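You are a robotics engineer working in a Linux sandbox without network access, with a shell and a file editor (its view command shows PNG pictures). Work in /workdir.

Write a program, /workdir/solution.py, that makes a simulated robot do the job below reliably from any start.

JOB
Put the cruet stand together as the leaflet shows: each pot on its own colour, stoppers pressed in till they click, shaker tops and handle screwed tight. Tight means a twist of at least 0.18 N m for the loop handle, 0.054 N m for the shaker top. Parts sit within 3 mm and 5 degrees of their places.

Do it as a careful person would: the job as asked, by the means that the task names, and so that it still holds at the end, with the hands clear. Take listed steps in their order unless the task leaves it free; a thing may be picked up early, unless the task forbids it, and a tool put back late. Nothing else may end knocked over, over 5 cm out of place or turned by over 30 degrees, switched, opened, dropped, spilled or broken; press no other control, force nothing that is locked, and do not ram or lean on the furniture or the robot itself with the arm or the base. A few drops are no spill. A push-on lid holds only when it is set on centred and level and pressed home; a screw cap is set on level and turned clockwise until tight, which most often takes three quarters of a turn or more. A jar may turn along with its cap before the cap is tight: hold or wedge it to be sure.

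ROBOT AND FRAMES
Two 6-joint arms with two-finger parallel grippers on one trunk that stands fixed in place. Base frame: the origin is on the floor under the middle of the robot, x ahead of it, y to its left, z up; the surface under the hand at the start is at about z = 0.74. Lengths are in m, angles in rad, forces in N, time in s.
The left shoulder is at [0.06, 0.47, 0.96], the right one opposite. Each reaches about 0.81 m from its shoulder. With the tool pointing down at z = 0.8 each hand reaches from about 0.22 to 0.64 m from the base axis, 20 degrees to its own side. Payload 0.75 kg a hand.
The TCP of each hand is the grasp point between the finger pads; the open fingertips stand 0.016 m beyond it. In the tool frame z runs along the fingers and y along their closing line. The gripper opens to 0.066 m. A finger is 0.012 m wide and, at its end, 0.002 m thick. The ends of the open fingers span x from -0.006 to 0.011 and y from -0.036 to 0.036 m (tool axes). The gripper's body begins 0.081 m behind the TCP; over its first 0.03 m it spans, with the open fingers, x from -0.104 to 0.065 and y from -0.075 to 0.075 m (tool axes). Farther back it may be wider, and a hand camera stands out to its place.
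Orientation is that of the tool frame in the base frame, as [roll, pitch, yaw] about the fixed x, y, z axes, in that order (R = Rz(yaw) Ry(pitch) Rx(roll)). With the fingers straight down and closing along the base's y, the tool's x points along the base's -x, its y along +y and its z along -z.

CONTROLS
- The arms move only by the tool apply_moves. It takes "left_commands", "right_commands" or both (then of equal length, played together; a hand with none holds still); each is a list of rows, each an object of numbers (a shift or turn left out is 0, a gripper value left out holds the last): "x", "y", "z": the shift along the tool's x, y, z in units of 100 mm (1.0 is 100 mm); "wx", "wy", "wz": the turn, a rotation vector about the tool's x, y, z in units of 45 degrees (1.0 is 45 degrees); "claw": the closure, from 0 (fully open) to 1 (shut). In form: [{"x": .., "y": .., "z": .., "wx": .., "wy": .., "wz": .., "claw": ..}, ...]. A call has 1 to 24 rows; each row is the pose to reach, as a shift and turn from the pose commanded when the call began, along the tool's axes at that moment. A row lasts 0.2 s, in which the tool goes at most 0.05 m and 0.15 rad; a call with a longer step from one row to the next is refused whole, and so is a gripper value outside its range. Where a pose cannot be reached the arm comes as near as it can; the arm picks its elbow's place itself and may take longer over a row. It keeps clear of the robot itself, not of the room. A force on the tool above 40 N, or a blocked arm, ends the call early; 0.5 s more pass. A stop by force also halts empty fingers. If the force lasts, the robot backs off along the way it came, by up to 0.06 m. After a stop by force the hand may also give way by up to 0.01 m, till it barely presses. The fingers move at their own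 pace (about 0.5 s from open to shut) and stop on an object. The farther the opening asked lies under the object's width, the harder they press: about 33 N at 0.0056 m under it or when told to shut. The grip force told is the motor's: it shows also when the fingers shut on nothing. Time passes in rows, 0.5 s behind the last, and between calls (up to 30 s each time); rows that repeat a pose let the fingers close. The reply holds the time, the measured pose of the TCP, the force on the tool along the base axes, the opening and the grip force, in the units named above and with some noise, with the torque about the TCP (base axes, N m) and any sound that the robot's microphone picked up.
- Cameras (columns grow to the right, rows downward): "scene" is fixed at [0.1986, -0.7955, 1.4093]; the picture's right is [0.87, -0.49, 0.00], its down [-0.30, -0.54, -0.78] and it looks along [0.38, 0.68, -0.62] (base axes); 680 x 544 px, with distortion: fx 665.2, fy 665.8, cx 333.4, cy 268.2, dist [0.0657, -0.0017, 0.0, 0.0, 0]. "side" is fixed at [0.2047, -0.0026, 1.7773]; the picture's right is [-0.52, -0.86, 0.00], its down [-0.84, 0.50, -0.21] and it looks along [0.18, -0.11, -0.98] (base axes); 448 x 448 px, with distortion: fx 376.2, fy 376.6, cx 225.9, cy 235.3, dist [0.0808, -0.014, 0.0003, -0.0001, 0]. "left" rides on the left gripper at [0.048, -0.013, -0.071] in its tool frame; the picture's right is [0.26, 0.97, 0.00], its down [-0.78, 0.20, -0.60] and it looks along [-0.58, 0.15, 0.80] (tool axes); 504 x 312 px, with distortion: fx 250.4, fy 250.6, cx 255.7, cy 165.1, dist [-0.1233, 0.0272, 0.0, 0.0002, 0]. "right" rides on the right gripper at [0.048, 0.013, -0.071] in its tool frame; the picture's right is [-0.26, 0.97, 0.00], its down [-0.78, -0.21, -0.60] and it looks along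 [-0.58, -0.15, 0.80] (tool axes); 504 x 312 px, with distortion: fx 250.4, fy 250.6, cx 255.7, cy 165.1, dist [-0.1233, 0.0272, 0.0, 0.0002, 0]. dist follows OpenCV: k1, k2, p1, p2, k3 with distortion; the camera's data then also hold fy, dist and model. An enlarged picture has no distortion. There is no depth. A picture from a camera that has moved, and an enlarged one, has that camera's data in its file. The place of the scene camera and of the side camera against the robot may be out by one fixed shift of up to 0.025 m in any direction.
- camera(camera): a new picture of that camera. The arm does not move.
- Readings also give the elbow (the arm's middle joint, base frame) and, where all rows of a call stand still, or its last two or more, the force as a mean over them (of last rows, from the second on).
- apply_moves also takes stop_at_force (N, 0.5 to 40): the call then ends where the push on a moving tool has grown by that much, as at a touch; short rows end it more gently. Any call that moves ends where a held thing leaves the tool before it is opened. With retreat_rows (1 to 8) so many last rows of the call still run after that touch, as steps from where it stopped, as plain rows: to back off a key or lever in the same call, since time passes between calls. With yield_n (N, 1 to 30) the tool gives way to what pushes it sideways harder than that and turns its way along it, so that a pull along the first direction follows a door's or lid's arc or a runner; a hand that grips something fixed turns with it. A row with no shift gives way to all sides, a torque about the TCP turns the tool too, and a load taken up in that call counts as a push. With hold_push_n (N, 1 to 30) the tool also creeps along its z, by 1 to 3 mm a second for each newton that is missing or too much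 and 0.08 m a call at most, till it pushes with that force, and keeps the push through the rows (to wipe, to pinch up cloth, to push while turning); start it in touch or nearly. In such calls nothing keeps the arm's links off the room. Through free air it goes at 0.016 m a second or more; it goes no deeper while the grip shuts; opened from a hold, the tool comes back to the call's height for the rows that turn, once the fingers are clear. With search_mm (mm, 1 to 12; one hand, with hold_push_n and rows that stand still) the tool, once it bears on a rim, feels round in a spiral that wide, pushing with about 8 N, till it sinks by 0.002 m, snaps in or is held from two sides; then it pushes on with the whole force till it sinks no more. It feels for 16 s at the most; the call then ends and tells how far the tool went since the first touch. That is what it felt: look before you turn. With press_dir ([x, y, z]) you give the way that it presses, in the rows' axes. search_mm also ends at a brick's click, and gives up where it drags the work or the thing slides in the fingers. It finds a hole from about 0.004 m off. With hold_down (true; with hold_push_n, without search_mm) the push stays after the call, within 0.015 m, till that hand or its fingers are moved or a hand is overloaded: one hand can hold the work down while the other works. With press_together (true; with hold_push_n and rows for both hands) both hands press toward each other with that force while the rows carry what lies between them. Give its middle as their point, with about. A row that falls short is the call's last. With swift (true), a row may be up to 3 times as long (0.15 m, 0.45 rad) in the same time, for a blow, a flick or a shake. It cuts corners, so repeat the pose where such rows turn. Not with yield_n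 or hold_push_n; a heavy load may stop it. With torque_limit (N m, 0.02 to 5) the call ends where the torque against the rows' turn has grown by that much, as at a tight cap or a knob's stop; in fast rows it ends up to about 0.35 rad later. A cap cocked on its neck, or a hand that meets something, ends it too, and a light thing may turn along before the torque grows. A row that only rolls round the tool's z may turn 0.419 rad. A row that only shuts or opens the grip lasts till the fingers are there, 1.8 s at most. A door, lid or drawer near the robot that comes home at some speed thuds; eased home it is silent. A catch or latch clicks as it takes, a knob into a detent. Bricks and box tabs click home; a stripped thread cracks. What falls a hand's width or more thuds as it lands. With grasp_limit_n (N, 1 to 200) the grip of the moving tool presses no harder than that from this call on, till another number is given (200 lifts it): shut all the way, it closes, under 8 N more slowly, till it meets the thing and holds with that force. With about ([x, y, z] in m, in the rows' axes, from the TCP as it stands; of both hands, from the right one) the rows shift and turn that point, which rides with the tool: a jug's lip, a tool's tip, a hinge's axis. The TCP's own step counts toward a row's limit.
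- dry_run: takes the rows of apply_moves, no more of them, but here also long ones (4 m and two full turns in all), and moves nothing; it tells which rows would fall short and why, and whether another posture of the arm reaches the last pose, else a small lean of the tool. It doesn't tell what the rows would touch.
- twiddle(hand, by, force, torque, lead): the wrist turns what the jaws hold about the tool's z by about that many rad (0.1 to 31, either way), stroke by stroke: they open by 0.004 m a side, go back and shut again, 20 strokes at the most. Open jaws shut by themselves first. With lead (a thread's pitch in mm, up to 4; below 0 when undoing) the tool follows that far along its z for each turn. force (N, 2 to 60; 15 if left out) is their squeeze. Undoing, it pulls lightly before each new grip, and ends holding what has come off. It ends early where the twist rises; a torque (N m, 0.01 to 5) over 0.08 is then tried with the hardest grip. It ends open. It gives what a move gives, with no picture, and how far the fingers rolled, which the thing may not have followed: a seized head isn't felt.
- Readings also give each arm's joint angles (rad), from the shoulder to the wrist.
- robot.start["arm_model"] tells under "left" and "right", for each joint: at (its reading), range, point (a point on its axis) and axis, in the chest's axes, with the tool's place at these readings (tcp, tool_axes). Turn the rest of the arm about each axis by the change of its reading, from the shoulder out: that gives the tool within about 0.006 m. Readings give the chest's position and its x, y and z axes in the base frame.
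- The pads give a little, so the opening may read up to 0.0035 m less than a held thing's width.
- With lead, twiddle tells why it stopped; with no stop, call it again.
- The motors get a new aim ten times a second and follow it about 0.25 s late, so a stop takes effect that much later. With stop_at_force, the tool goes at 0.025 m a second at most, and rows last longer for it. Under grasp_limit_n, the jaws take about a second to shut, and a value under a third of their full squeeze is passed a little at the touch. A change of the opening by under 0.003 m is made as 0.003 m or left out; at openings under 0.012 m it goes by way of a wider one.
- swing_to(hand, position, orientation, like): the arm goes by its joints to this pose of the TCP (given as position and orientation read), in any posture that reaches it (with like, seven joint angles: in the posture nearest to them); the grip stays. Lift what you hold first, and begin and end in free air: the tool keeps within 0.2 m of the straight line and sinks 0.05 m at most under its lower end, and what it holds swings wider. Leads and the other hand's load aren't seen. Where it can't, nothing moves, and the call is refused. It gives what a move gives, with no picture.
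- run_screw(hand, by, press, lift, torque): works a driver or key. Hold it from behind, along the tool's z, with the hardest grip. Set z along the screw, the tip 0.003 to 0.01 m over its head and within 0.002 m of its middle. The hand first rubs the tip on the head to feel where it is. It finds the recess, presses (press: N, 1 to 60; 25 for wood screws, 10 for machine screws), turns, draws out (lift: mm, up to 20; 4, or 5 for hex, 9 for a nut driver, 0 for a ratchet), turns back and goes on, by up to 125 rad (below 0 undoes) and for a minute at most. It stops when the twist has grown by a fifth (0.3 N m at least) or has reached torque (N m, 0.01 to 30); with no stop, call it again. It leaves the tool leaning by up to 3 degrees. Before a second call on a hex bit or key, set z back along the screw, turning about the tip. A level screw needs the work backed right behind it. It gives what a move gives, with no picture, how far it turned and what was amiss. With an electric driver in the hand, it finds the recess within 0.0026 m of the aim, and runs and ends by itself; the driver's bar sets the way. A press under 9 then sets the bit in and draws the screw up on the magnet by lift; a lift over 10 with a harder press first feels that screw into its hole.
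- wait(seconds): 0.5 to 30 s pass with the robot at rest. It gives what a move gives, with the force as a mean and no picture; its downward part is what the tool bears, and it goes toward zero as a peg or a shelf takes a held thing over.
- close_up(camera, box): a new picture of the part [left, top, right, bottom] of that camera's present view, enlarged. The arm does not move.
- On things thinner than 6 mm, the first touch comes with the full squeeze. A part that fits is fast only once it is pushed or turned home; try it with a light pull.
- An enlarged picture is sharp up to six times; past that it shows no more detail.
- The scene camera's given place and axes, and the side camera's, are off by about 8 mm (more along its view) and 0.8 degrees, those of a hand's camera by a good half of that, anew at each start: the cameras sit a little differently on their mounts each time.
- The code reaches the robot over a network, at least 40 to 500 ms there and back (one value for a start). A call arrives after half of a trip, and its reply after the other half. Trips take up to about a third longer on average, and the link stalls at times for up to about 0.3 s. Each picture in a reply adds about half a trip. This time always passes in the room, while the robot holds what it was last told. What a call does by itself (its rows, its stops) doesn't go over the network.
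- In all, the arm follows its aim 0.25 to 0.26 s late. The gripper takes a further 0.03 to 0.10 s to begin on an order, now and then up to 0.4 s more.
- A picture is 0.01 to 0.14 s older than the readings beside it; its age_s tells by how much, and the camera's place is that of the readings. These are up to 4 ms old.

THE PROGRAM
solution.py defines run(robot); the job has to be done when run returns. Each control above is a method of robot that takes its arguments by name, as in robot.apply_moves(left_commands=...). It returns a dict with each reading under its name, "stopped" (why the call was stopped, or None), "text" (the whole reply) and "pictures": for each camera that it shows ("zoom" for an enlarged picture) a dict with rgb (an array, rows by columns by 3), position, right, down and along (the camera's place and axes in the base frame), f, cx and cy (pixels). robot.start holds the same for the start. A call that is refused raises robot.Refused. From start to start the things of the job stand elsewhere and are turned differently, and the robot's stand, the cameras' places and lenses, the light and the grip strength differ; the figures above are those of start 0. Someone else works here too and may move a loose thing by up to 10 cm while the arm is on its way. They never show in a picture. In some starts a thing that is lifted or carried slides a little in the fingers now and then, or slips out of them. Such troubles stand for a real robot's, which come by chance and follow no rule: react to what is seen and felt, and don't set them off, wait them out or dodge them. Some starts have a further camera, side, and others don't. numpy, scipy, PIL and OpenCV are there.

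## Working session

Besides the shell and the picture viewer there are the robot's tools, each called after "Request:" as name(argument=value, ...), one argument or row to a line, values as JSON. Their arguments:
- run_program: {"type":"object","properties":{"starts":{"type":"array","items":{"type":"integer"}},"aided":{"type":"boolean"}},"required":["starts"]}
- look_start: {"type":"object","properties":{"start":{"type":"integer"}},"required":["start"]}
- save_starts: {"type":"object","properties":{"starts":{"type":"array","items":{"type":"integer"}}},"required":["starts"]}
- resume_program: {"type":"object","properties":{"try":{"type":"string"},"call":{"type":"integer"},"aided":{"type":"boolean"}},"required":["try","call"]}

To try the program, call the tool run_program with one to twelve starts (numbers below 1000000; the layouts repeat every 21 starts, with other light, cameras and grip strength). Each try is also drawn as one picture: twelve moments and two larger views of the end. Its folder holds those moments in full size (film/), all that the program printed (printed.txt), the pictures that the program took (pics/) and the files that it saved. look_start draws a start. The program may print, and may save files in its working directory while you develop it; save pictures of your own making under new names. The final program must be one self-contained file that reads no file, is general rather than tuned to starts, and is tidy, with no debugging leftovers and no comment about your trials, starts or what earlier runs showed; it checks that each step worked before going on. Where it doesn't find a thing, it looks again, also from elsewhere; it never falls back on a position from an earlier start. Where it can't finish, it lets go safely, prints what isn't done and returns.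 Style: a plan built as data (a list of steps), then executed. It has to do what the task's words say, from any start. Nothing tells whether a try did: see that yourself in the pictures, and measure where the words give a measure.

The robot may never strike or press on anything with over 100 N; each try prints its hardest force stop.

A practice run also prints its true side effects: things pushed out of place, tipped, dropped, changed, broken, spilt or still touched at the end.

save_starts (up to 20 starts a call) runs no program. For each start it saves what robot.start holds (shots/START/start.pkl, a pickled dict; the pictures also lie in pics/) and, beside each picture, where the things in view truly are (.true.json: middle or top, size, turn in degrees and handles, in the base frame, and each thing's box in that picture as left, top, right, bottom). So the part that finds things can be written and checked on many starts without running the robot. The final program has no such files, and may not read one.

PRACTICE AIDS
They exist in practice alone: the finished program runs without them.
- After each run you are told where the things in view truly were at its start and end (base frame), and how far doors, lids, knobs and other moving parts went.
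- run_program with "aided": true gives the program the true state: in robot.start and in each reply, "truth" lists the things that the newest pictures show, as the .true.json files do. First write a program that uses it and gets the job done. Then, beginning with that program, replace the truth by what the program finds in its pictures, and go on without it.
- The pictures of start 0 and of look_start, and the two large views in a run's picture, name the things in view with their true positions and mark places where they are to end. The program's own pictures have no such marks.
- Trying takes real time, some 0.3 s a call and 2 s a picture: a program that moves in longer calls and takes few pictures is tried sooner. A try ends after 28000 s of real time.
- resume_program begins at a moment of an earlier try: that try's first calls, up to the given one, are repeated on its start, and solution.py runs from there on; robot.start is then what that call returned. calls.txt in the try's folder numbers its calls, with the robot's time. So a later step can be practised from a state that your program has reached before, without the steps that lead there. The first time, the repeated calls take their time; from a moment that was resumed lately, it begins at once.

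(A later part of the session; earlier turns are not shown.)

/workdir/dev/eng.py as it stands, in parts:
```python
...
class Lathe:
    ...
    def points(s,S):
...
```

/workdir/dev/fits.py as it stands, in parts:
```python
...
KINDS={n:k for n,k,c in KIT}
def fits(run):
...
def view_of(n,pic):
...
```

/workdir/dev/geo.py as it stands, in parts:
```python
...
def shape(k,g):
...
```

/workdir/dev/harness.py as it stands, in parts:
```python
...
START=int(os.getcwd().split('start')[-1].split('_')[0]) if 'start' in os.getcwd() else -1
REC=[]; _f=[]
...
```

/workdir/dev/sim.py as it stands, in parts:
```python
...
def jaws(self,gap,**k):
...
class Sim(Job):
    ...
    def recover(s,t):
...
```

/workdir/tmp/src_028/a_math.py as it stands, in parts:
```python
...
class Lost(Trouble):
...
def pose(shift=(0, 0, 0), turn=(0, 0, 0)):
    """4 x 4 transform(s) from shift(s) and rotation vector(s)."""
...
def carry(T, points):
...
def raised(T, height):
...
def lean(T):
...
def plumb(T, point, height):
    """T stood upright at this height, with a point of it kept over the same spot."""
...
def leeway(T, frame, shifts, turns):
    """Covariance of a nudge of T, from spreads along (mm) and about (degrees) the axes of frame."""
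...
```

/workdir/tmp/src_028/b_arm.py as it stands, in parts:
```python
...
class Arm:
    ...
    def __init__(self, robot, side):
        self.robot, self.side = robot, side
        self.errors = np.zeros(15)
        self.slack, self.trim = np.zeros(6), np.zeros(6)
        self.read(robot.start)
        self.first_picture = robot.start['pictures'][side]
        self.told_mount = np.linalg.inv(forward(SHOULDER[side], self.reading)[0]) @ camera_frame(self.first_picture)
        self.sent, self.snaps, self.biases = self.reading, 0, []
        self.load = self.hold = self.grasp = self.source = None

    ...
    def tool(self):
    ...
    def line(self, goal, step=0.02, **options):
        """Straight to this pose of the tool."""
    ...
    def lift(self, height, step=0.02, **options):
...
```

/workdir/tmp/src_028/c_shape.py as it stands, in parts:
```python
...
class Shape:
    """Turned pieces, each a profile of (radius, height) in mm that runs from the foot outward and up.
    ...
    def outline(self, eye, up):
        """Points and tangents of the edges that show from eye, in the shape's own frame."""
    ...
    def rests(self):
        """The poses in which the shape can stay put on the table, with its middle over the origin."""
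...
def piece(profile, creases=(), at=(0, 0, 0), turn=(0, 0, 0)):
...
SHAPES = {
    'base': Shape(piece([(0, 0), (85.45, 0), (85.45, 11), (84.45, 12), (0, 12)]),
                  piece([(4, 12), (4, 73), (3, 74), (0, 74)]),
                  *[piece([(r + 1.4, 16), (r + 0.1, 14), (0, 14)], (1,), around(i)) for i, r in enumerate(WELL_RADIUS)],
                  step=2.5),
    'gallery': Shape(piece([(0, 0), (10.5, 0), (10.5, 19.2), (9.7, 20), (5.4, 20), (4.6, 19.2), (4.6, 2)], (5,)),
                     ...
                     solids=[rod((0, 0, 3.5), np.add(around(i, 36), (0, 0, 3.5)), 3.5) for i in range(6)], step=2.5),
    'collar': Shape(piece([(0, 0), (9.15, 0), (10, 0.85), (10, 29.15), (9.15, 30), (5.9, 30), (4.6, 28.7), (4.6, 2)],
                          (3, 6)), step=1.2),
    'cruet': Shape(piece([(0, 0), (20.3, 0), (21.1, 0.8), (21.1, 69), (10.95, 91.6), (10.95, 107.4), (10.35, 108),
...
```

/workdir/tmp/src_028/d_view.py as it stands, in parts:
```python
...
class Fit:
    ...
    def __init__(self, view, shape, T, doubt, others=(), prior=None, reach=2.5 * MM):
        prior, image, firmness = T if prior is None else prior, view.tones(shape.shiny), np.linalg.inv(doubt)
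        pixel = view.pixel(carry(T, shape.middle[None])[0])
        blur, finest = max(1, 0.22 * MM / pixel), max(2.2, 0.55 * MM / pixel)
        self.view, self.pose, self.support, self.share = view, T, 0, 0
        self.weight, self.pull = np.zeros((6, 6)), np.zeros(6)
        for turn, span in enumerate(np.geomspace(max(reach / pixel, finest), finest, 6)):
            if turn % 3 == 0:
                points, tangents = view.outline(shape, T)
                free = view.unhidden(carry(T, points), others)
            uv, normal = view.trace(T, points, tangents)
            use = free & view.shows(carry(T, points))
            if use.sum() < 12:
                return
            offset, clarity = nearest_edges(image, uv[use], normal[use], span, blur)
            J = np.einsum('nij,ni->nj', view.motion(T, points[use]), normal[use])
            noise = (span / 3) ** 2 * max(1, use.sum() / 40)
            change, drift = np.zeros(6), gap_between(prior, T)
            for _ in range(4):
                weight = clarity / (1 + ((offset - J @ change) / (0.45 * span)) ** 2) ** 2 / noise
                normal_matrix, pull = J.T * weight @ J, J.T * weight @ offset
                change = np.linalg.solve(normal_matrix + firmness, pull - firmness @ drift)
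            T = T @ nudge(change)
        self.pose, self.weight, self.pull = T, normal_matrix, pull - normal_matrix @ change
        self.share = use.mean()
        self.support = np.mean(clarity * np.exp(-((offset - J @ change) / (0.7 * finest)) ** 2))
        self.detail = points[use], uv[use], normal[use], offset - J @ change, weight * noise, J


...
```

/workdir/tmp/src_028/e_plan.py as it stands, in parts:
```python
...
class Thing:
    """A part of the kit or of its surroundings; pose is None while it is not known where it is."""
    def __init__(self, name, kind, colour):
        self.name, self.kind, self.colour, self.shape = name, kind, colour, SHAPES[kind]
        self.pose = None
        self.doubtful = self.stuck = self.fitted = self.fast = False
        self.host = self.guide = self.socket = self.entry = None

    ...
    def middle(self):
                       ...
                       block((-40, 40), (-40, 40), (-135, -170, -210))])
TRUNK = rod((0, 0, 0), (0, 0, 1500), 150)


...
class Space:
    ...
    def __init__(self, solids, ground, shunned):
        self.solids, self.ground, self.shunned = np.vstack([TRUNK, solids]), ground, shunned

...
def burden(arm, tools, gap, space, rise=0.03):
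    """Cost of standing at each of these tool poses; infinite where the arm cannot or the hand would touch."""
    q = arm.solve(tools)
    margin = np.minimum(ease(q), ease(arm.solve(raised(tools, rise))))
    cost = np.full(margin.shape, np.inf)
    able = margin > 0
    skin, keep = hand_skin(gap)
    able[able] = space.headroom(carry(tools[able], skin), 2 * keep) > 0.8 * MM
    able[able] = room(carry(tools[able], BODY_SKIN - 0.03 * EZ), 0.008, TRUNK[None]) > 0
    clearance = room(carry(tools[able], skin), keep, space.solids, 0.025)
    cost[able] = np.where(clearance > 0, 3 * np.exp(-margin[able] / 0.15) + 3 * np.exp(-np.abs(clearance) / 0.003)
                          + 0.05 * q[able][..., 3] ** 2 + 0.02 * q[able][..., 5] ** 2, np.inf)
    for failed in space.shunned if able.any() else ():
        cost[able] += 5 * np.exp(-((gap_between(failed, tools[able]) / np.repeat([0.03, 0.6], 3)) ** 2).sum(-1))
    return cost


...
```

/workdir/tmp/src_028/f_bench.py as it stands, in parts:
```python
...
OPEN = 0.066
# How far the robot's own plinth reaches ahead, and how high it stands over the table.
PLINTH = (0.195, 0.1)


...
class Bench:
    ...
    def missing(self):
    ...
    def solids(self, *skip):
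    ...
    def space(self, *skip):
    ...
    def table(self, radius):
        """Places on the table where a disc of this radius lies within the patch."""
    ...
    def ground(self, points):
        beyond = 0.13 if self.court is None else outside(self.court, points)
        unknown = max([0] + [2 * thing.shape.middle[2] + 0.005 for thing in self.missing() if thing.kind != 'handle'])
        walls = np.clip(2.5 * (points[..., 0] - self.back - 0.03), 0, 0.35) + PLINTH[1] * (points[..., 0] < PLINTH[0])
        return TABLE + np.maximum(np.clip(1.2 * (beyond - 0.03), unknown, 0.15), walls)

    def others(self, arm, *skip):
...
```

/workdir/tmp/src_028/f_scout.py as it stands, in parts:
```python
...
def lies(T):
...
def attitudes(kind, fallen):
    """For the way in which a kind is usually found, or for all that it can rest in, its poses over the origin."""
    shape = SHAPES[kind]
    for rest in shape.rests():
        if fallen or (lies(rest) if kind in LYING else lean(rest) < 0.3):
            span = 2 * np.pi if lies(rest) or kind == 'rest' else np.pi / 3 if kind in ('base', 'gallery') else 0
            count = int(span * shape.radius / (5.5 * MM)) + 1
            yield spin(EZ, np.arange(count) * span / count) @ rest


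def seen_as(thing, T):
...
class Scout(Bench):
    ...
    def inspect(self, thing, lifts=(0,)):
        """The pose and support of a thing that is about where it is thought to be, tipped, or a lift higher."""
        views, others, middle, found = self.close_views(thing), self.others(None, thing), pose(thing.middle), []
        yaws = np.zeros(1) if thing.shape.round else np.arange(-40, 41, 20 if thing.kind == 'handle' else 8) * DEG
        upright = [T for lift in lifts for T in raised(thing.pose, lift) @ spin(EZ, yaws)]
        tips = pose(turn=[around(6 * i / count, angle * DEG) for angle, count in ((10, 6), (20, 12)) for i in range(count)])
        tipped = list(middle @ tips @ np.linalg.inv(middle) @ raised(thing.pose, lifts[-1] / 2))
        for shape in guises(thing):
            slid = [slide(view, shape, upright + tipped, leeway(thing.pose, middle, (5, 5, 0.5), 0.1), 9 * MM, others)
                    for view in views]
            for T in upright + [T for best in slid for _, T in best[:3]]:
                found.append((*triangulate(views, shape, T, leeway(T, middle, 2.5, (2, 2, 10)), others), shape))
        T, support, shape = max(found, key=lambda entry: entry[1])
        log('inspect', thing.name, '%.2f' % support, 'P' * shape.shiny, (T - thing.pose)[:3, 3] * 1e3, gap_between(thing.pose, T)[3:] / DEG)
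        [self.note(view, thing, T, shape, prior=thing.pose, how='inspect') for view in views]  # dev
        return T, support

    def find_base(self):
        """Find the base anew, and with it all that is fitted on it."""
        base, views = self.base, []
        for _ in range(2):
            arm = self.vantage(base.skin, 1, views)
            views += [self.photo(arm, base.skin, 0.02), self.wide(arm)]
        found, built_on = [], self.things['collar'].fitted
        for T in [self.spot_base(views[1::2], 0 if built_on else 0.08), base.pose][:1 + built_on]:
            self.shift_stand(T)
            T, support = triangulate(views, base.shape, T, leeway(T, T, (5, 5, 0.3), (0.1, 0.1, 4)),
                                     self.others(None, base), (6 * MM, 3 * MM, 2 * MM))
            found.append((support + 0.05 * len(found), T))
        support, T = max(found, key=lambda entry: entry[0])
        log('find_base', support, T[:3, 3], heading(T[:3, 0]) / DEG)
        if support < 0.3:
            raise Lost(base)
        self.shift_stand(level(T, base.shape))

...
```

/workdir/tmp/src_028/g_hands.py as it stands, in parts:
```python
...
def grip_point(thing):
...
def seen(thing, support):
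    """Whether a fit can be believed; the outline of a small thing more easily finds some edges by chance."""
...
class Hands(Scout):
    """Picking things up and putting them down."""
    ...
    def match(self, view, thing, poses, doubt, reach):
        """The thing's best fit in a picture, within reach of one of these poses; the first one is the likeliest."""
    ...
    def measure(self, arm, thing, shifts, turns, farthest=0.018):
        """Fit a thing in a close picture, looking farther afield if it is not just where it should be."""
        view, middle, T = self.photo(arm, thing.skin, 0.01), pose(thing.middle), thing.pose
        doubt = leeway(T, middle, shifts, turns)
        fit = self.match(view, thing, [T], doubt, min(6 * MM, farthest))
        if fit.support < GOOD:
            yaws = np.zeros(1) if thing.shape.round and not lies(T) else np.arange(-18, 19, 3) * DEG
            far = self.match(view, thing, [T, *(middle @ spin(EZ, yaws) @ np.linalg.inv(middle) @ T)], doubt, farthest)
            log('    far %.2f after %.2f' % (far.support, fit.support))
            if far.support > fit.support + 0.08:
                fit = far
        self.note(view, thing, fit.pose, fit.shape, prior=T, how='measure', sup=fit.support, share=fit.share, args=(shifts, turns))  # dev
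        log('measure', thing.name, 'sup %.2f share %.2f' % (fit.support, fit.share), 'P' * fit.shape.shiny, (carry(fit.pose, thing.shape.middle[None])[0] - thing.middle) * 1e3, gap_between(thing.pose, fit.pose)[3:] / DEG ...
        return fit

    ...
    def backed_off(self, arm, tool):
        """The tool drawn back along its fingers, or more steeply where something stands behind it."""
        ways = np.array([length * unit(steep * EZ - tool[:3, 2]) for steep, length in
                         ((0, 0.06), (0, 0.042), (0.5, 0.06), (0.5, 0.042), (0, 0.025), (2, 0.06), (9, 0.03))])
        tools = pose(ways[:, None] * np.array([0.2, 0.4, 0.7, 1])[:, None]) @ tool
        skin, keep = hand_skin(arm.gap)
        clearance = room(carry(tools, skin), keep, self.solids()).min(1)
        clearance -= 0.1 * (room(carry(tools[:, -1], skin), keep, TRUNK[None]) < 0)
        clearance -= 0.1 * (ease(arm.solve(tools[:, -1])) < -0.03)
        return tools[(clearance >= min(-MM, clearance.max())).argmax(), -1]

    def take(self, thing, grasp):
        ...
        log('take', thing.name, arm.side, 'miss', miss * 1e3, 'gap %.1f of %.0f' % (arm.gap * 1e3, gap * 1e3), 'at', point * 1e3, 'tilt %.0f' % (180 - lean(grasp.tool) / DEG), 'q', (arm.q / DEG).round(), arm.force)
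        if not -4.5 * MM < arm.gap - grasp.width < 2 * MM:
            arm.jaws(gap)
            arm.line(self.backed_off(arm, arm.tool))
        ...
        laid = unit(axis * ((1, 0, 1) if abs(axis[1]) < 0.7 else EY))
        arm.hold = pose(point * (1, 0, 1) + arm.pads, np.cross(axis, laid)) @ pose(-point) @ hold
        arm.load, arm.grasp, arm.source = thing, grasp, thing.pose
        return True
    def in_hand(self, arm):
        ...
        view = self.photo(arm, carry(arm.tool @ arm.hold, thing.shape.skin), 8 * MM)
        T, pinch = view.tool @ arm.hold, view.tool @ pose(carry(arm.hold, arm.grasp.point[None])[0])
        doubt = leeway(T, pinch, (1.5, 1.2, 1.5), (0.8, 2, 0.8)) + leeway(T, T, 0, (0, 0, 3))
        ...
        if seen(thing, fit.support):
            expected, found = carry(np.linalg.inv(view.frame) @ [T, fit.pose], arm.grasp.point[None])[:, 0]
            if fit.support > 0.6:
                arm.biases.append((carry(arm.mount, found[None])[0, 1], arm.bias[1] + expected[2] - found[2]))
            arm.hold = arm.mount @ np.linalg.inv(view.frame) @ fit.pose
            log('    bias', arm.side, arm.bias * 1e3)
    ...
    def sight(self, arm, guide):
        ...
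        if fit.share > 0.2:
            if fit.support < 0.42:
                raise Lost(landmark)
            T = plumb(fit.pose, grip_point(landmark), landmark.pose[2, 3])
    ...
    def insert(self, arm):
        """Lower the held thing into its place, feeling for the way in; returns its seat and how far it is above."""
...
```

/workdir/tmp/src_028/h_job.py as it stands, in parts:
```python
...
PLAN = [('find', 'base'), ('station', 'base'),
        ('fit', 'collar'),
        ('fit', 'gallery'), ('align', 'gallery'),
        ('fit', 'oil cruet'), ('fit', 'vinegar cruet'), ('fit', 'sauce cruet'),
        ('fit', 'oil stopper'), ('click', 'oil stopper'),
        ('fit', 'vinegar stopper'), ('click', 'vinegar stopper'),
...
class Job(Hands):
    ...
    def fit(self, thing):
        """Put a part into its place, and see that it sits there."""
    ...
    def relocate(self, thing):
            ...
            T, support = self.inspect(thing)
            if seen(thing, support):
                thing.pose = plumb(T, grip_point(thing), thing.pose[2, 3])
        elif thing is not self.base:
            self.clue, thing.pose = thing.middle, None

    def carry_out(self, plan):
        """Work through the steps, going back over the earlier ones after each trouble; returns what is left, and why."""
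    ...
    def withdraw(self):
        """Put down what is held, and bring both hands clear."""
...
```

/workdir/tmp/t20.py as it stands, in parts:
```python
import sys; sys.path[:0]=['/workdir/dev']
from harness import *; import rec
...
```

```bash
cd /workdir && python3 - <<'E'
import sys; sys.path.insert(0,'/workdir/dev'); from ed import *
sub(E,"TRUNK = rod((0, 0, 0), (0, 0, 1500), 150)\n","""# The robot's own trunk, and the plinth under it, whose straight front is taken as part of a very wide circle.
ROBOT = np.array([rod((0, 0, 0), (0, 0, 1500), 150), rod((-20000, 0, 0), (-20000, 0, 845), 20188)])
""")
sub(E,"np.vstack([TRUNK, solids])","np.vstack([ROBOT, solids])")
sub(E,"0.008, TRUNK[None]) > 0","0.008, ROBOT) > 0")
sub(G,"keep, TRUNK[None]) < 0)","keep, ROBOT) < 0)")
sub(F,"""# How far the robot's own plinth reaches ahead, and how high it stands over the table.
PLINTH = (0.195, 0.1)
""","")
sub(F,"""        walls = np.clip(2.5 * (points[..., 0] - self.back - 0.03), 0, 0.35) + PLINTH[1] * (points[..., 0] < PLINTH[0])
        return TABLE + np.maximum(np.clip(1.2 * (beyond - 0.03), unknown, 0.15), walls)""","""        wall = np.clip(2.5 * (points[..., 0] - self.back - 0.03), 0, 0.35)
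        return TABLE + np.maximum(np.clip(1.2 * (beyond - 0.03), unknown, 0.15), wall)""")
sub(D,"self.view, self.pose, self.support, self.share = view, T, 0, 0","self.view, self.pose, self.support, self.share, self.length = view, T, 0, 0, 0")
sub(D,"        self.share = use.mean()\n","        self.share, self.length = use.mean(), use.sum()\n")
E
grep -n "TRUNK\|PLINTH" src/*.py dev/*.py; cat dev/mt.py | head -20
cat > tmp/t22.py <<'E'
import sys; sys.path[:0]=['/workdir/dev']
from fits import *; from g_hands import *
import collections
R=collections.defaultdict(list)
for run in sys.argv[1:]:
    for n,pic in fits(run):
        kind=KINDS[n['name']]
        if kind in('base','gallery','collar','handle') or n.get('how') not in('measure','in_hand'): continue
        v=view_of(n,pic); t=Thing(n['name'],kind,'metal'); T=n['pose']; others=[(SHAPES[k],P) for k,P in n['others']]
        h=Hands.__new__(Hands); h.others=lambda *a:others
        mid=pose(carry(T,t.shape.middle[None])[0]); out=[]
        for P in (T,T@pose(2*t.shape.middle,np.pi*EY)):
            f=h.match(v,t,[P],leeway(P,mid,(3,3,1),(2,2,6)),4*MM); out+=[f.support,f.length]
        R[kind].append((out[0]-.45)*out[1]-(out[2]-.45)*out[3])
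        if R[kind][-1]<8 or kind=='crock': print(run,n['pic'],n['name'],n['how'],'%.2f %d | %.2f %d | %.0f'%(*out,R[kind][-1]))
for k,v in R.items(): print(k,len(v),np.percentile(v,[0,10,50,90]).round())
E
(OMP_NUM_THREADS=1 python3 tmp/t22.py 028_start83 028_start47 > tmp/o1.txt & OMP_NUM_THREADS=1 python3 tmp/t22.py 028_start51 028_start55 028_start50 > tmp/o2.txt; wait); cat tmp/o1.txt tmp/o2.txt
```

```text
"""offline cases for Hands.match: cases(run) -> dicts with view, thing kind, prior, others"""
from fits import *; import re,pickle,glob,types
from g_hands import *
def nums(s): return np.array([float(x) for x in re.findall(r'-?\d+\.\d*(?:e-?\d+)?',s)])
def cases(run):
    lines=open(f'/workdir/runs/{run}/log.txt').read().split('\n'); out=[]; width=None
    for n,pic in fits(run):
        if 'prior' in n: out.append(dict(n,picture=pic,run=run)); continue
        mine=[l for l in lines if l.startswith('[%d '%n['pic'])]; l=[x for x in mine if ' measure ' in x or ' in_hand ' in x]
        if not l: continue
        l=l[0]; sh=SHAPES[KINDS[n['name']]]; F=n['pose']; body=l.split('] ',1)[1]
        if ' measure ' in l:
            v=nums(body); d,r=v[2:5]*MM,v[5:8]*DEG
            P=F@pose(sh.middle)@np.linalg.inv(pose(turn=r)); P[:3,3]-=d; P=P@pose(-sh.middle); how='measure'
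        else:
            v=nums(body.split('|')[int(any('SLID' in x for x in mine))]); P=F@np.linalg.inv(pose(turn=v[5:8]*DEG)); P[:3,3]-=v[2:5]*MM; how='in_hand'
        out.append(dict(n,prior=P,how=how,picture=pic,run=run,sup=v[0],share=v[1]))
    return out
def bench(c):
    v=view_of(c,c['picture']); b=Hands.__new__(Hands); thing=Thing(c['name'],KINDS[c['name']],'metal'); thing.pose=c['prior']; arm=v.arm
028_start83 909 crock measure 0.80 204 | 0.79 141 | 24
028_start83 935 crock measure 0.84 206 | 0.82 142 | 29
028_start83 960 crock measure 0.71 204 | 0.93 141 | -14
028_start83 972 crock in_hand 0.61 173 | 0.82 112 | -14
028_start83 989 crock measure 0.66 180 | 0.87 117 | -12
028_start83 1014 crock measure 0.58 186 | 0.78 114 | -14
028_start83 1046 crock measure 0.39 157 | 0.53 105 | -18
028_start83 1079 crock measure 0.38 157 | 0.49 95 | -14
028_start83 1117 crock measure 0.55 143 | 0.81 83 | -16
028_start83 1201 crock measure 0.44 171 | 0.75 106 | -33
028_start83 1242 crock measure 0.40 167 | 0.69 104 | -34
028_start83 1278 crock measure 0.53 169 | 0.76 97 | -17
028_start83 1316 crock measure 0.58 181 | 0.78 102 | -10
028_start83 1397 crock measure 0.47 173 | 0.67 109 | -21
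028_start83 1433 crock measure 0.60 177 | 0.94 118 | -30
028_start83 1473 crock measure 0.50 176 | 0.68 104 | -14
028_start83 1513 crock measure 0.61 178 | 0.96 118 | -32
028_start83 1599 crock measure 0.49 165 | 0.73 96 | -20
028_start83 1642 crock measure 0.63 182 | 0.95 119 | -26
028_start83 1674 crock measure 0.49 155 | 0.72 98 | -21
028_start83 1712 crock measure 0.47 154 | 0.74 100 | -26
028_start83 1795 crock measure 0.58 184 | 0.86 125 | -27
028_start83 1837 crock measure 0.60 185 | 0.87 122 | -24
028_start83 1872 crock measure 0.59 187 | 0.89 129 | -29
028_start83 1912 crock measure 0.58 183 | 0.90 124 | -33
028_start83 1990 crock measure 0.57 155 | 0.90 92 | -23
028_start83 2027 crock measure 0.56 198 | 0.83 103 | -17
028_start83 2063 crock measure 0.55 198 | 0.86 99 | -22
028_start83 2110 crock measure 0.57 198 | 0.88 102 | -20
028_start47 982 crock measure 0.04 204 | 0.04 141 | -26
028_start47 1001 crock measure 0.86 204 | 0.88 141 | 22
028_start47 1014 crock in_hand 0.81 180 | 0.89 118 | 13
028_start47 1036 crock measure 0.85 170 | 0.87 99 | 26
028_start47 1052 crock measure 0.87 182 | 0.90 120 | 23
lid 6 [ 30.  35.  78. 101.]
cruet 24 [29. 41. 72. 88.]
stopper 22 [17. 40. 59. 75.]
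shaker 16 [ 9. 28. 48. 71.]
top 20 [37. 47. 64. 73.]
crock 34 [-34. -31. -19.  22.]
liner 51 [43. 59. 75. 88.]
028_start51 203 crock measure 0.90 204 | 0.90 141 | 28
028_start51 215 crock in_hand 0.88 179 | 0.86 118 | 29
028_start51 223 crock measure 0.89 204 | 0.87 141 | 31
028_start51 1124 crock measure 0.90 204 | 0.90 141 | 29
028_start51 1133 crock in_hand 0.87 183 | 0.82 119 | 33
028_start51 1141 crock measure 0.87 204 | 0.86 141 | 29
028_start51 1146 crock measure 0.92 204 | 0.92 141 | 28
028_start51 1157 crock in_hand 0.86 183 | 0.89 121 | 21
028_start51 1176 crock measure 0.90 149 | 0.86 86 | 31
028_start51 1196 crock measure 0.65 169 | 0.64 107 | 14
028_start55 903 crock measure 0.83 204 | 0.71 141 | 40
028_start55 913 crock in_hand 0.86 164 | 0.83 101 | 28
028_start55 933 crock measure 0.83 184 | 0.80 121 | 28
028_start55 949 crock measure 0.79 153 | 0.77 87 | 24
028_start50 920 crock measure 0.87 204 | 0.87 141 | 26
028_start50 929 crock in_hand 0.84 180 | 0.87 116 | 22
028_start50 944 crock measure 0.86 161 | 0.82 96 | 32
028_start50 960 crock measure 0.82 178 | 0.83 114 | 22
cruet 46 [12. 34. 54. 90.]
stopper 34 [23. 44. 65. 82.]
top 42 [28. 37. 62. 77.]
crock 18 [14. 21. 28. 32.]
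lid 15 [36. 37. 93. 98.]
shaker 30 [12. 22. 54. 68.]
liner 12 [37. 51. 60. 78.]
```

```bash
cd /workdir && python3 - <<'E'
import sys; sys.path.insert(0,'/workdir/dev'); from ed import *
sub(E,"self.doubtful = self.stuck = self.fitted = self.fast = False","self.doubtful = self.strayed = self.stuck = self.fitted = self.fast = False")
sub(C,"""    'collar': Shape(piece([(0, 0), (9.15, 0), (10, 0.85), (10, 29.15), (9.15, 30), (5.9, 30), (4.6, 28.7), (4.6, 2)],
                          (3, 6)), step=1.2),""","""    'collar': Shape(piece([(4.6, 1.3), (5.9, 0), (9.15, 0), (10, 0.85), (10, 29.15), (9.15, 30), (5.9, 30), (4.6, 28.7),
                           (4.6, 1.3)], (0, 3, 4, 7)), step=1.2),""")
sub(S,"""        if fallen or (lies(rest) if kind in LYING else lean(rest) < 0.3):""","""        usual = lies(rest) if kind in LYING else lean(rest) < 0.3
        if usual or fallen and (kind != 'collar' or lies(rest)):""")
sub(S,"""        T, support, shape = max(found, key=lambda entry: entry[1])
""","""        T, support, shape = max(found, key=lambda entry: entry[1])
        T = self.either_way(views, thing, T)
""")
sub(S,"""    def find_base(self):
""","""    def either_way(self, views, thing, T):
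        \"\"\"T, or T end for end where the thing may have tumbled and the pictures show more of that outline.\"\"\"
        def evidence(T):
            doubt = leeway(T, pose(carry(T, thing.shape.middle[None])[0]), 2, 2)
            fits = [Fit(view, seen_as(thing, T), T, doubt, self.others(view.arm, thing)) for view in views]
            return sum((fit.support - 0.45) * fit.length for fit in fits)

        turned = T @ pose(2 * thing.shape.middle, np.pi * EY)
        doubted = thing.strayed and thing.shape.round and thing.kind != 'collar'
        doubted and log('    either way %.0f %.0f' % (evidence(T), evidence(turned)))  # dev
        return turned if doubted and evidence(turned) > max(evidence(T), 0) + 5 else T

    def find_base(self):
""")
sub(G,"""                fit = far
""","""                fit = far
        fit.pose = self.either_way([view], thing, fit.pose)
""")
sub(G,"""        arm.hold = pose(point * (1, 0, 1) + arm.pads, np.cross(axis, laid)) @ pose(-point) @ hold
""","""        arm.pinch = point * (1, 0, 1) + arm.pads
        arm.hold = pose(arm.pinch, np.cross(axis, laid)) @ pose(-point) @ hold
""")
sub(G,"T, pinch = view.tool @ arm.hold, view.tool @ pose(carry(arm.hold, arm.grasp.point[None])[0])","T, pinch = view.tool @ arm.hold, view.tool @ pose(arm.pinch)")
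sub(G,"""            expected, found = carry(np.linalg.inv(view.frame) @ [T, fit.pose], arm.grasp.point[None])[:, 0]
""","""            expected, found = (np.linalg.inv(view.frame) @ [T, fit.pose] @ np.linalg.inv(T) @ pinch)[:, :3, 3]
""")
sub(G,"arm.hold = arm.mount @ np.linalg.inv(view.frame) @ fit.pose","arm.hold = arm.mount @ np.linalg.inv(view.frame) @ self.either_way([view], thing, fit.pose)")
sub(B,"self.load = self.hold = self.grasp = self.source = None","self.load = self.hold = self.pinch = self.grasp = self.source = None")
sub(G,"            if fit.support < 0.42:\n                raise Lost(landmark)","            if fit.support < 0.42 or lean(fit.pose) > 1:\n                raise Lost(landmark)")
sub(H,"""            if seen(thing, support):
                thing.pose = plumb(T, grip_point(thing), thing.pose[2, 3])
        elif thing is not self.base:
            self.clue, thing.pose = thing.middle, None""","""            if lean(T) > 1:
                thing.pose, thing.fitted = T, False
            elif seen(thing, support):
                thing.pose = plumb(T, grip_point(thing), thing.pose[2, 3])
        elif thing is not self.base:
            self.clue, thing.pose, thing.strayed = thing.middle, None, True""")
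E
grep -n "self.round" src/*.py; python3 - <<'E'
import sys; sys.path[:0]=['/workdir/src']
from c_shape import *
s=SHAPES['collar']; print([round(lean(r)/DEG) for r in s.rests()],len(s.points),s.solids[:,6:]*1e3)
E
cat >> dev/harness.py <<'E'
class Dropper(Job):
    """drops each listed thing once, a little after it was taken"""
    def take(s,thing,g):
        r=super().take(thing,g)
        if r and thing.name in s.todrop and not thing.fitted:
            s.todrop.remove(thing.name); arm=g.arm; u=s.rng.uniform; h=u(.035,.075)
            up=raised(arm.tool,h); a=u(0,7); tipped=pose(up[:3,3],np.array([np.cos(a),np.sin(a),0])*u(.15,.6))@pose(-up[:3,3])@up
            arm.lift(.02,.01); arm.line(up)
            if np.isfinite(burden(arm,tipped[None],arm.gap+.01,s.space(),0)[0]): arm.line(tipped)
            arm.load=None; thing.pose=arm.tool@arm.hold; log('DROP',thing.name,thing.middle*1e3,'%.0f'%(lean(thing.pose)/DEG))
            arm.jaws(g.width+.008); arm.lift(.04); arm.jaws(0); raise Lost(thing)
        return r
def drops(robot,names,skip=('screw','click')):
    r=Rec(robot); REC[:]=[r]; LOG[:]=[_log]; t0=time.time(); job=Dropper(r); job.todrop=set(names); job.rng=np.random.default_rng(START)
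    plan=[p for p in PLAN if p[0] not in skip]; import h_job; h_job.TRIES=5; done=[]
    try:
        while True:
            job.failures=0; left,trouble=job.carry_out(plan)
            if not left: break
            print('FAILED',left[0],trouble,r.n); log('FAILED',left[0],trouble)
            if left[0][1] in('base','collar','gallery'): break
            try: job.recover(None)
            except Trouble: break
            gone={left[0][1]}|{t.name for t in job.missing()}
            for _ in range(2): gone|={t.name for t in job.things.values() if t.guide and t.guide.name in gone}
            plan=[p for p in plan if p[1] not in gone]
            for t in job.missing(): del job.things[t.name]
        job.withdraw(); print('END calls',r.n,'real %.0f'%(time.time()-t0))
    except Exception:
        log(traceback.format_exc()); print(traceback.format_exc()[-500:])
E
cat > solution.py <<'E'
import sys; sys.path[:0]=['/workdir/dev']
import harness
A=['collar','oil cruet','oil stopper','salt shaker','first top','crock','liner','lid','handle']
B=['gallery','vinegar cruet','sauce stopper','pepper shaker','first top','second top','crock','liner','lid','handle']
def run(robot): harness.drops(robot,A if harness.START%2 else B)
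E
OMP_NUM_THREADS=1 python3 dev/sim.py 30 & OMP_NUM_THREADS=1 python3 dev/sim.py 40; wait
```

```text
src/c_shape.py:17:        self.shiny, self.round, self.flat = False, len(pieces) == 1, len(pieces) > 2
[0, 90, 180] 1602 [[10.    0.85  0.   28.3 ]]
40 45s takes 21 [0.37 0.06] collar vinegar_stopper handle DRAG18 oil_stopper 110 80 295  
30 50s takes 24 [ 0.41 -0.06] oil_cruet sauce_cruet oil_stopper first_top crock lid DRAG28 110 second_top 110 290  
```

Request:
run_program(
  starts=[22,25,31,36,37,38],
)

```text
start 22: the program ran to its end; ended at 2032 s after 1380 calls; force stops 0; side effects: none; picture: runs/029_start22/film.png
truly, at the start (base frame, m): cruet base middle [0.552, -0.024, 0.777], turned -75.0 degrees; spacer collar middle [0.455, 0.113, 0.755], turned -2.0 degrees; ring gallery middle [0.659, 0.179, 0.75], turned -90.0 degrees; oil cruet middle [0.499, -0.181, 0.794], turned 132.0 degrees; vinegar cruet middle [0.605, -0.198, 0.794], turned 43.0 degrees; sauce cruet middle [0.53, -0.259, 0.794], turned 140.0 degrees; salt shaker middle [0.401, -0.268, 0.77], turned 61.0 degrees; mustard crock middle [0.412, -0.132, 0.766], turned -5.0 degrees; mustard liner middle [0.351, -0.202, 0.765], turned 72.0 degrees; mustard lid middle [0.484, -0.336, 0.753], turned 170.0 degrees; pepper shaker middle [0.637, -0.286, 0.77], turned 17.0 degrees; loop handle middle [0.356, 0.114, 0.75], turned 6.0 degrees; oil stopper middle [0.441, 0.23, 0.75], turned -157.0 degrees; vinegar stopper middle [0.306, 0.086, 0.75], turned -111.0 degrees; sauce stopper middle [0.54, 0.257, 0.75], turned -13.0 degrees; shaker top middle [0.357, -0.121, 0.75], turned 92.0 degrees
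truly, at the end (base frame, m): cruet base middle [0.479, -0.121, 0.777], turned -54.0 degrees; spacer collar middle [0.478, -0.12, 0.767], turned -48.0 degrees; ring gallery middle [0.48, -0.119, 0.792], turned -54.0 degrees; oil cruet middle [0.472, -0.064, 0.806], turned -162.0 degrees; vinegar cruet middle [0.523, -0.087, 0.806], turned 44.0 degrees; sauce cruet middle [0.53, -0.143, 0.806], turned 146.0 degrees; salt shaker middle [0.427, -0.098, 0.782], turned -151.0 degrees; mustard crock middle [0.433, -0.154, 0.778], turned -143.0 degrees; mustard liner middle [0.434, -0.153, 0.787], turned -23.0 degrees; mustard lid middle [0.434, -0.153, 0.819], turned 112.0 degrees; pepper shaker middle [0.484, -0.175, 0.782], turned 157.0 degrees; loop handle middle [0.478, -0.121, 0.879], turned -162.0 degrees; oil stopper middle [0.472, -0.064, 0.868], turned -111.0 degrees; vinegar stopper middle [0.523, -0.087, 0.868], turned 139.0 degrees; sauce stopper middle [0.53, -0.143, 0.868], turned 89.0 degrees; shaker top middle [0.427, -0.098, 0.819], turned 21.0 degrees
END calls 1380 real 2275

start 25: the program ran to its end; ended at 2068 s after 1193 calls; force stops 0; side effects: none; picture: runs/029_start25/film.png
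truly, at the start (base frame, m): cruet base middle [0.54, -0.02, 0.777], turned -90.0 degrees; spacer collar middle [0.35, 0.023, 0.755], turned -80.0 degrees; ring gallery middle [0.602, 0.173, 0.75], turned -98.0 degrees; oil cruet middle [0.663, -0.164, 0.794], turned -128.0 degrees; vinegar cruet middle [0.335, -0.297, 0.794], turned -102.0 degrees; sauce cruet middle [0.679, -0.077, 0.794], turned -72.0 degrees; salt shaker middle [0.428, -0.323, 0.77], turned -175.0 degrees; mustard crock middle [0.396, -0.245, 0.766], turned -74.0 degrees; mustard liner middle [0.586, -0.312, 0.765], turned -13.0 degrees; mustard lid middle [0.593, -0.23, 0.753], turned 19.0 degrees; pepper shaker middle [0.67, -0.27, 0.77], turned 88.0 degrees; loop handle middle [0.319, 0.207, 0.753], turned -6.0 degrees; oil stopper middle [0.529, 0.289, 0.75], turned -73.0 degrees; vinegar stopper middle [0.48, -0.161, 0.75], turned -163.0 degrees; sauce stopper middle [0.314, -0.133, 0.75], turned -8.0 degrees; shaker top middle [0.413, -0.088, 0.75], turned -138.0 degrees
truly, at the end (base frame, m): cruet base middle [0.444, -0.096, 0.777], turned -51.0 degrees; spacer collar middle [0.444, -0.096, 0.767], turned 9.0 degrees; ring gallery middle [0.444, -0.094, 0.792], turned -51.0 degrees; oil cruet middle [0.434, -0.041, 0.806], turned 174.0 degrees; vinegar cruet middle [0.487, -0.06, 0.806], turned 134.0 degrees; sauce cruet middle [0.496, -0.115, 0.806], turned -25.0 degrees; salt shaker middle [0.391, -0.077, 0.782], turned -44.0 degrees; mustard crock middle [0.401, -0.131, 0.778], turned -142.0 degrees; mustard liner middle [0.401, -0.13, 0.787], turned 105.0 degrees; mustard lid middle [0.401, -0.13, 0.819], turned 86.0 degrees; pepper shaker middle [0.453, -0.151, 0.782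], turned 146.0 degrees; loop handle middle [0.443, -0.096, 0.879], turned 73.0 degrees; oil stopper middle [0.584, 0.319, 0.75], turned -70.0 degrees; vinegar stopper middle [0.487, -0.061, 0.868], turned -104.0 degrees; sauce stopper middle [0.496, -0.116, 0.868], turned -98.0 degrees; shaker top middle [0.453, -0.151, 0.819], turned 161.0 degrees
FAILED ('fit', 'oil stopper') no hand can take the oil stopper and move it as it has to be moved 600
END calls 1193 real 1971

start 31: the program ran to its end; ended at 2008 s after 1156 calls; force stops 0; side effects: none; picture: runs/029_start31/film.png
truly, at the start (base frame, m): cruet base middle [0.48, -0.086, 0.777], turned -91.0 degrees; spacer collar middle [0.439, 0.182, 0.755], turned -123.0 degrees; ring gallery middle [0.581, 0.12, 0.75], turned -86.0 degrees; oil cruet middle [0.615, -0.04, 0.794], turned 62.0 degrees; vinegar cruet middle [0.628, -0.301, 0.794], turned -107.0 degrees; sauce cruet middle [0.686, -0.367, 0.794], turned 76.0 degrees; salt shaker middle [0.378, -0.324, 0.77], turned -164.0 degrees; mustard crock middle [0.341, -0.394, 0.766], turned -25.0 degrees; mustard liner middle [0.348, -0.109, 0.765], turned 20.0 degrees; mustard lid middle [0.638, -0.132, 0.753], turned -169.0 degrees; pepper shaker middle [0.485, -0.335, 0.77], turned 48.0 degrees; loop handle middle [0.329, 0.293, 0.748], turned 179.0 degrees; oil stopper middle [0.484, 0.233, 0.75], turned -100.0 degrees; vinegar stopper middle [0.292, 0.171, 0.75], turned 162.0 degrees; sauce stopper middle [0.366, -0.221, 0.75], turned 168.0 degrees; shaker top middle [0.441, -0.235, 0.75], turned 165.0 degrees
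truly, at the end (base frame, m): cruet base middle [0.412, -0.08, 0.777], turned -101.0 degrees; ring gallery middle [0.413, -0.08, 0.792], turned -102.0 degrees; oil cruet middle [0.449, -0.038, 0.806], turned 79.0 degrees; vinegar cruet middle [0.467, -0.091, 0.806], turned -87.0 degrees; sauce cruet middle [0.43, -0.133, 0.806], turned -159.0 degrees; salt shaker middle [0.394, -0.027, 0.782], turned -4.0 degrees; mustard crock middle [0.357, -0.068, 0.778], turned -29.0 degrees; mustard liner middle [0.357, -0.067, 0.787], turned 75.0 degrees; mustard lid middle [0.357, -0.067, 0.819], turned 158.0 degrees; pepper shaker middle [0.375, -0.122, 0.782], turned 5.0 degrees; loop handle middle [0.412, -0.08, 0.879], turned 68.0 degrees; oil stopper middle [0.449, -0.037, 0.868], turned 65.0 degrees; vinegar stopper middle [0.468, -0.091, 0.868], turned 123.0 degrees; sauce stopper middle [0.43, -0.133, 0.868], turned -105.0 degrees; shaker top middle [0.375, -0.122, 0.819], turned 134.0 degrees; shaker top middle [0.394, -0.027, 0.819], turned 39.0 degrees
END calls 1156 real 1965

start 36: the program ran to its end; ended at 2937 s after 2190 calls; force stops 0; side effects: none; picture: runs/029_start36/film.png
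truly, at the start (base frame, m): cruet base middle [0.471, -0.05, 0.777], turned -86.0 degrees; spacer collar middle [0.648, -0.109, 0.755], turned 52.0 degrees; ring gallery middle [0.566, 0.149, 0.75], turned -78.0 degrees; oil cruet middle [0.347, -0.209, 0.794], turned -173.0 degrees; vinegar cruet middle [0.609, -0.259, 0.794], turned 123.0 degrees; sauce cruet middle [0.588, -0.376, 0.794], turned -175.0 degrees; salt shaker middle [0.578, -0.181, 0.77], turned 92.0 degrees; mustard crock middle [0.51, -0.365, 0.766], turned 111.0 degrees; mustard liner middle [0.647, -0.164, 0.765], turned -13.0 degrees; mustard lid middle [0.39, -0.366, 0.753], turned 100.0 degrees; pepper shaker middle [0.44, -0.258, 0.77], turned 69.0 degrees; loop handle middle [0.334, 0.026, 0.756], turned 117.0 degrees; oil stopper middle [0.401, 0.225, 0.75], turned 113.0 degrees; vinegar stopper middle [0.274, -0.084, 0.75], turned -102.0 degrees; sauce stopper middle [0.276, -0.138, 0.75], turned -178.0 degrees; shaker top middle [0.376, -0.295, 0.75], turned -55.0 degrees
truly, at the end (base frame, m): cruet base middle [0.412, -0.081, 0.777], turned -70.0 degrees; spacer collar middle [0.411, -0.081, 0.767], turned 152.0 degrees; ring gallery middle [0.413, -0.08, 0.792], turned -70.0 degrees; oil cruet middle [0.421, -0.026, 0.806], turned 138.0 degrees; vinegar cruet middle [0.464, -0.062, 0.806], turned -145.0 degrees; sauce cruet middle [0.455, -0.117, 0.806], turned -146.0 degrees; salt shaker middle [0.369, -0.045, 0.782], turned 111.0 degrees; mustard crock middle [0.36, -0.1, 0.778], turned 52.0 degrees; mustard liner middle [0.36, -0.1, 0.787], turned -57.0 degrees; mustard lid middle [0.481, 0.127, 0.752], turned -107.0 degrees; pepper shaker middle [0.402, -0.136, 0.782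], turned 151.0 degrees; loop handle middle [0.412, -0.08, 0.879], turned 172.0 degrees; oil stopper middle [0.421, -0.026, 0.868], turned 76.0 degrees; vinegar stopper middle [0.464, -0.062, 0.868], turned -85.0 degrees; sauce stopper middle [0.455, -0.117, 0.868], turned -178.0 degrees; shaker top middle [0.3, -0.185, 0.75], turned -109.0 degrees
FAILED ('fit', 'first top') the first top cannot be brought to its place 1396
FAILED ('fit', 'lid') the lid cannot be brought to its place 2084
END calls 2190 real 3118

start 37: the program ran to its end; ended at 2586 s after 1646 calls; force stops 0; side effects: none; picture: runs/029_start37/film.png
truly, at the start (base frame, m): cruet base middle [0.604, 0.118, 0.777], turned 88.0 degrees; spacer collar middle [0.407, 0.144, 0.755], turned 105.0 degrees; ring gallery middle [0.619, 0.351, 0.75], turned -91.0 degrees; oil cruet middle [0.409, -0.101, 0.794], turned -56.0 degrees; vinegar cruet middle [0.582, -0.16, 0.794], turned -157.0 degrees; sauce cruet middle [0.486, -0.046, 0.794], turned -142.0 degrees; salt shaker middle [0.336, -0.004, 0.77], turned -29.0 degrees; mustard crock middle [0.425, 0.027, 0.766], turned -29.0 degrees; mustard liner middle [0.655, -0.099, 0.765], turned 27.0 degrees; mustard lid middle [0.276, 0.122, 0.753], turned 80.0 degrees; pepper shaker middle [0.385, -0.177, 0.77], turned -155.0 degrees; loop handle middle [0.299, 0.355, 0.748], turned 151.0 degrees; oil stopper middle [0.451, 0.127, 0.75], turned 164.0 degrees; vinegar stopper middle [0.466, 0.307, 0.75], turned 115.0 degrees; sauce stopper middle [0.396, 0.325, 0.75], turned 159.0 degrees; shaker top middle [0.305, -0.072, 0.75], turned -120.0 degrees
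truly, at the end (base frame, m): cruet base middle [0.506, 0.2, 0.777], turned 128.0 degrees; spacer collar middle [0.507, 0.2, 0.767], turned 125.0 degrees; ring gallery middle [0.505, 0.199, 0.793], turned 127.0 degrees; oil cruet middle [0.513, 0.144, 0.806], turned -118.0 degrees; vinegar cruet middle [0.462, 0.166, 0.806], turned -99.0 degrees; sauce cruet middle [0.455, 0.221, 0.806], turned -173.0 degrees; salt shaker middle [0.557, 0.179, 0.782], turned -172.0 degrees; mustard crock middle [0.551, 0.234, 0.778], turned 13.0 degrees; mustard liner middle [0.552, 0.233, 0.787], turned 174.0 degrees; mustard lid middle [0.553, 0.234, 0.819], turned 136.0 degrees; pepper shaker middle [0.499, 0.256, 0.782], turned 179.0 degrees; loop handle middle [0.547, 0.15, 0.785], turned -130.0 degrees; oil stopper middle [0.513, 0.145, 0.868], turned 162.0 degrees; vinegar stopper middle [0.462, 0.166, 0.868], turned -158.0 degrees; sauce stopper middle [0.424, 0.316, 0.75], turned 81.0 degrees; shaker top middle [0.557, 0.179, 0.819], turned -168.0 degrees
FAILED ('fit', 'handle') the handle is nowhere to be seen 1637
END calls 1646 real 2704

start 38: the program ran to its end; ended at 4082 s after 2167 calls; force stops 0; side effects: none; picture: runs/029_start38/film.png
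truly, at the start (base frame, m): cruet base middle [0.576, -0.017, 0.777], turned -97.0 degrees; spacer collar middle [0.677, 0.177, 0.755], turned -46.0 degrees; ring gallery middle [0.554, 0.184, 0.75], turned -100.0 degrees; oil cruet middle [0.688, -0.183, 0.794], turned -170.0 degrees; vinegar cruet middle [0.57, -0.236, 0.794], turned 90.0 degrees; sauce cruet middle [0.585, -0.316, 0.794], turned 23.0 degrees; salt shaker middle [0.4, -0.225, 0.77], turned 51.0 degrees; mustard crock middle [0.587, -0.163, 0.766], turned 78.0 degrees; mustard liner middle [0.329, -0.132, 0.765], turned 40.0 degrees; mustard lid middle [0.5, -0.233, 0.753], turned -14.0 degrees; pepper shaker middle [0.711, -0.339, 0.77], turned 14.0 degrees; loop handle middle [0.339, 0.182, 0.752], turned 154.0 degrees; oil stopper middle [0.426, 0.299, 0.75], turned -166.0 degrees; vinegar stopper middle [0.393, 0.031, 0.75], turned 156.0 degrees; sauce stopper middle [0.392, -0.153, 0.75], turned -137.0 degrees; shaker top middle [0.338, -0.029, 0.75], turned -108.0 degrees
truly, at the end (base frame, m): cruet base middle [0.454, -0.116, 0.777], turned -93.0 degrees; spacer collar middle [0.454, -0.115, 0.767], turned -43.0 degrees; ring gallery middle [0.456, -0.115, 0.792], turned -94.0 degrees; oil cruet middle [0.485, -0.069, 0.806], turned -83.0 degrees; vinegar cruet middle [0.514, -0.213, 0.76], turned 81.0 degrees; sauce cruet middle [0.48, -0.165, 0.806], turned 117.0 degrees; salt shaker middle [0.43, -0.065, 0.782], turned 97.0 degrees; mustard crock middle [0.399, -0.112, 0.778], turned -109.0 degrees; mustard liner middle [0.398, -0.112, 0.787], turned -127.0 degrees; mustard lid middle [0.506, 0.149, 0.752], turned -68.0 degrees; pepper shaker middle [0.783, -0.333, 0.758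], turned 90.0 degrees; loop handle middle [0.454, -0.116, 0.879], turned -3.0 degrees; oil stopper middle [0.485, -0.068, 0.868], turned 122.0 degrees; vinegar stopper middle [0.393, 0.031, 0.75], turned 156.0 degrees; sauce stopper middle [0.48, -0.165, 0.868], turned -136.0 degrees; shaker top middle [0.314, -0.082, 0.75], turned 45.0 degrees
FAILED ('fit', 'vinegar cruet') the vinegar cruet is nowhere to be seen 802
FAILED ('fit', 'pepper shaker') no hand can take the pepper shaker and move it as it has to be moved 990
FAILED ('fit', 'first top') the first top is nowhere to be seen 1332
FAILED ('fit', 'lid') the lid cannot be brought to its place 1951
END calls 2167 real 3935
```

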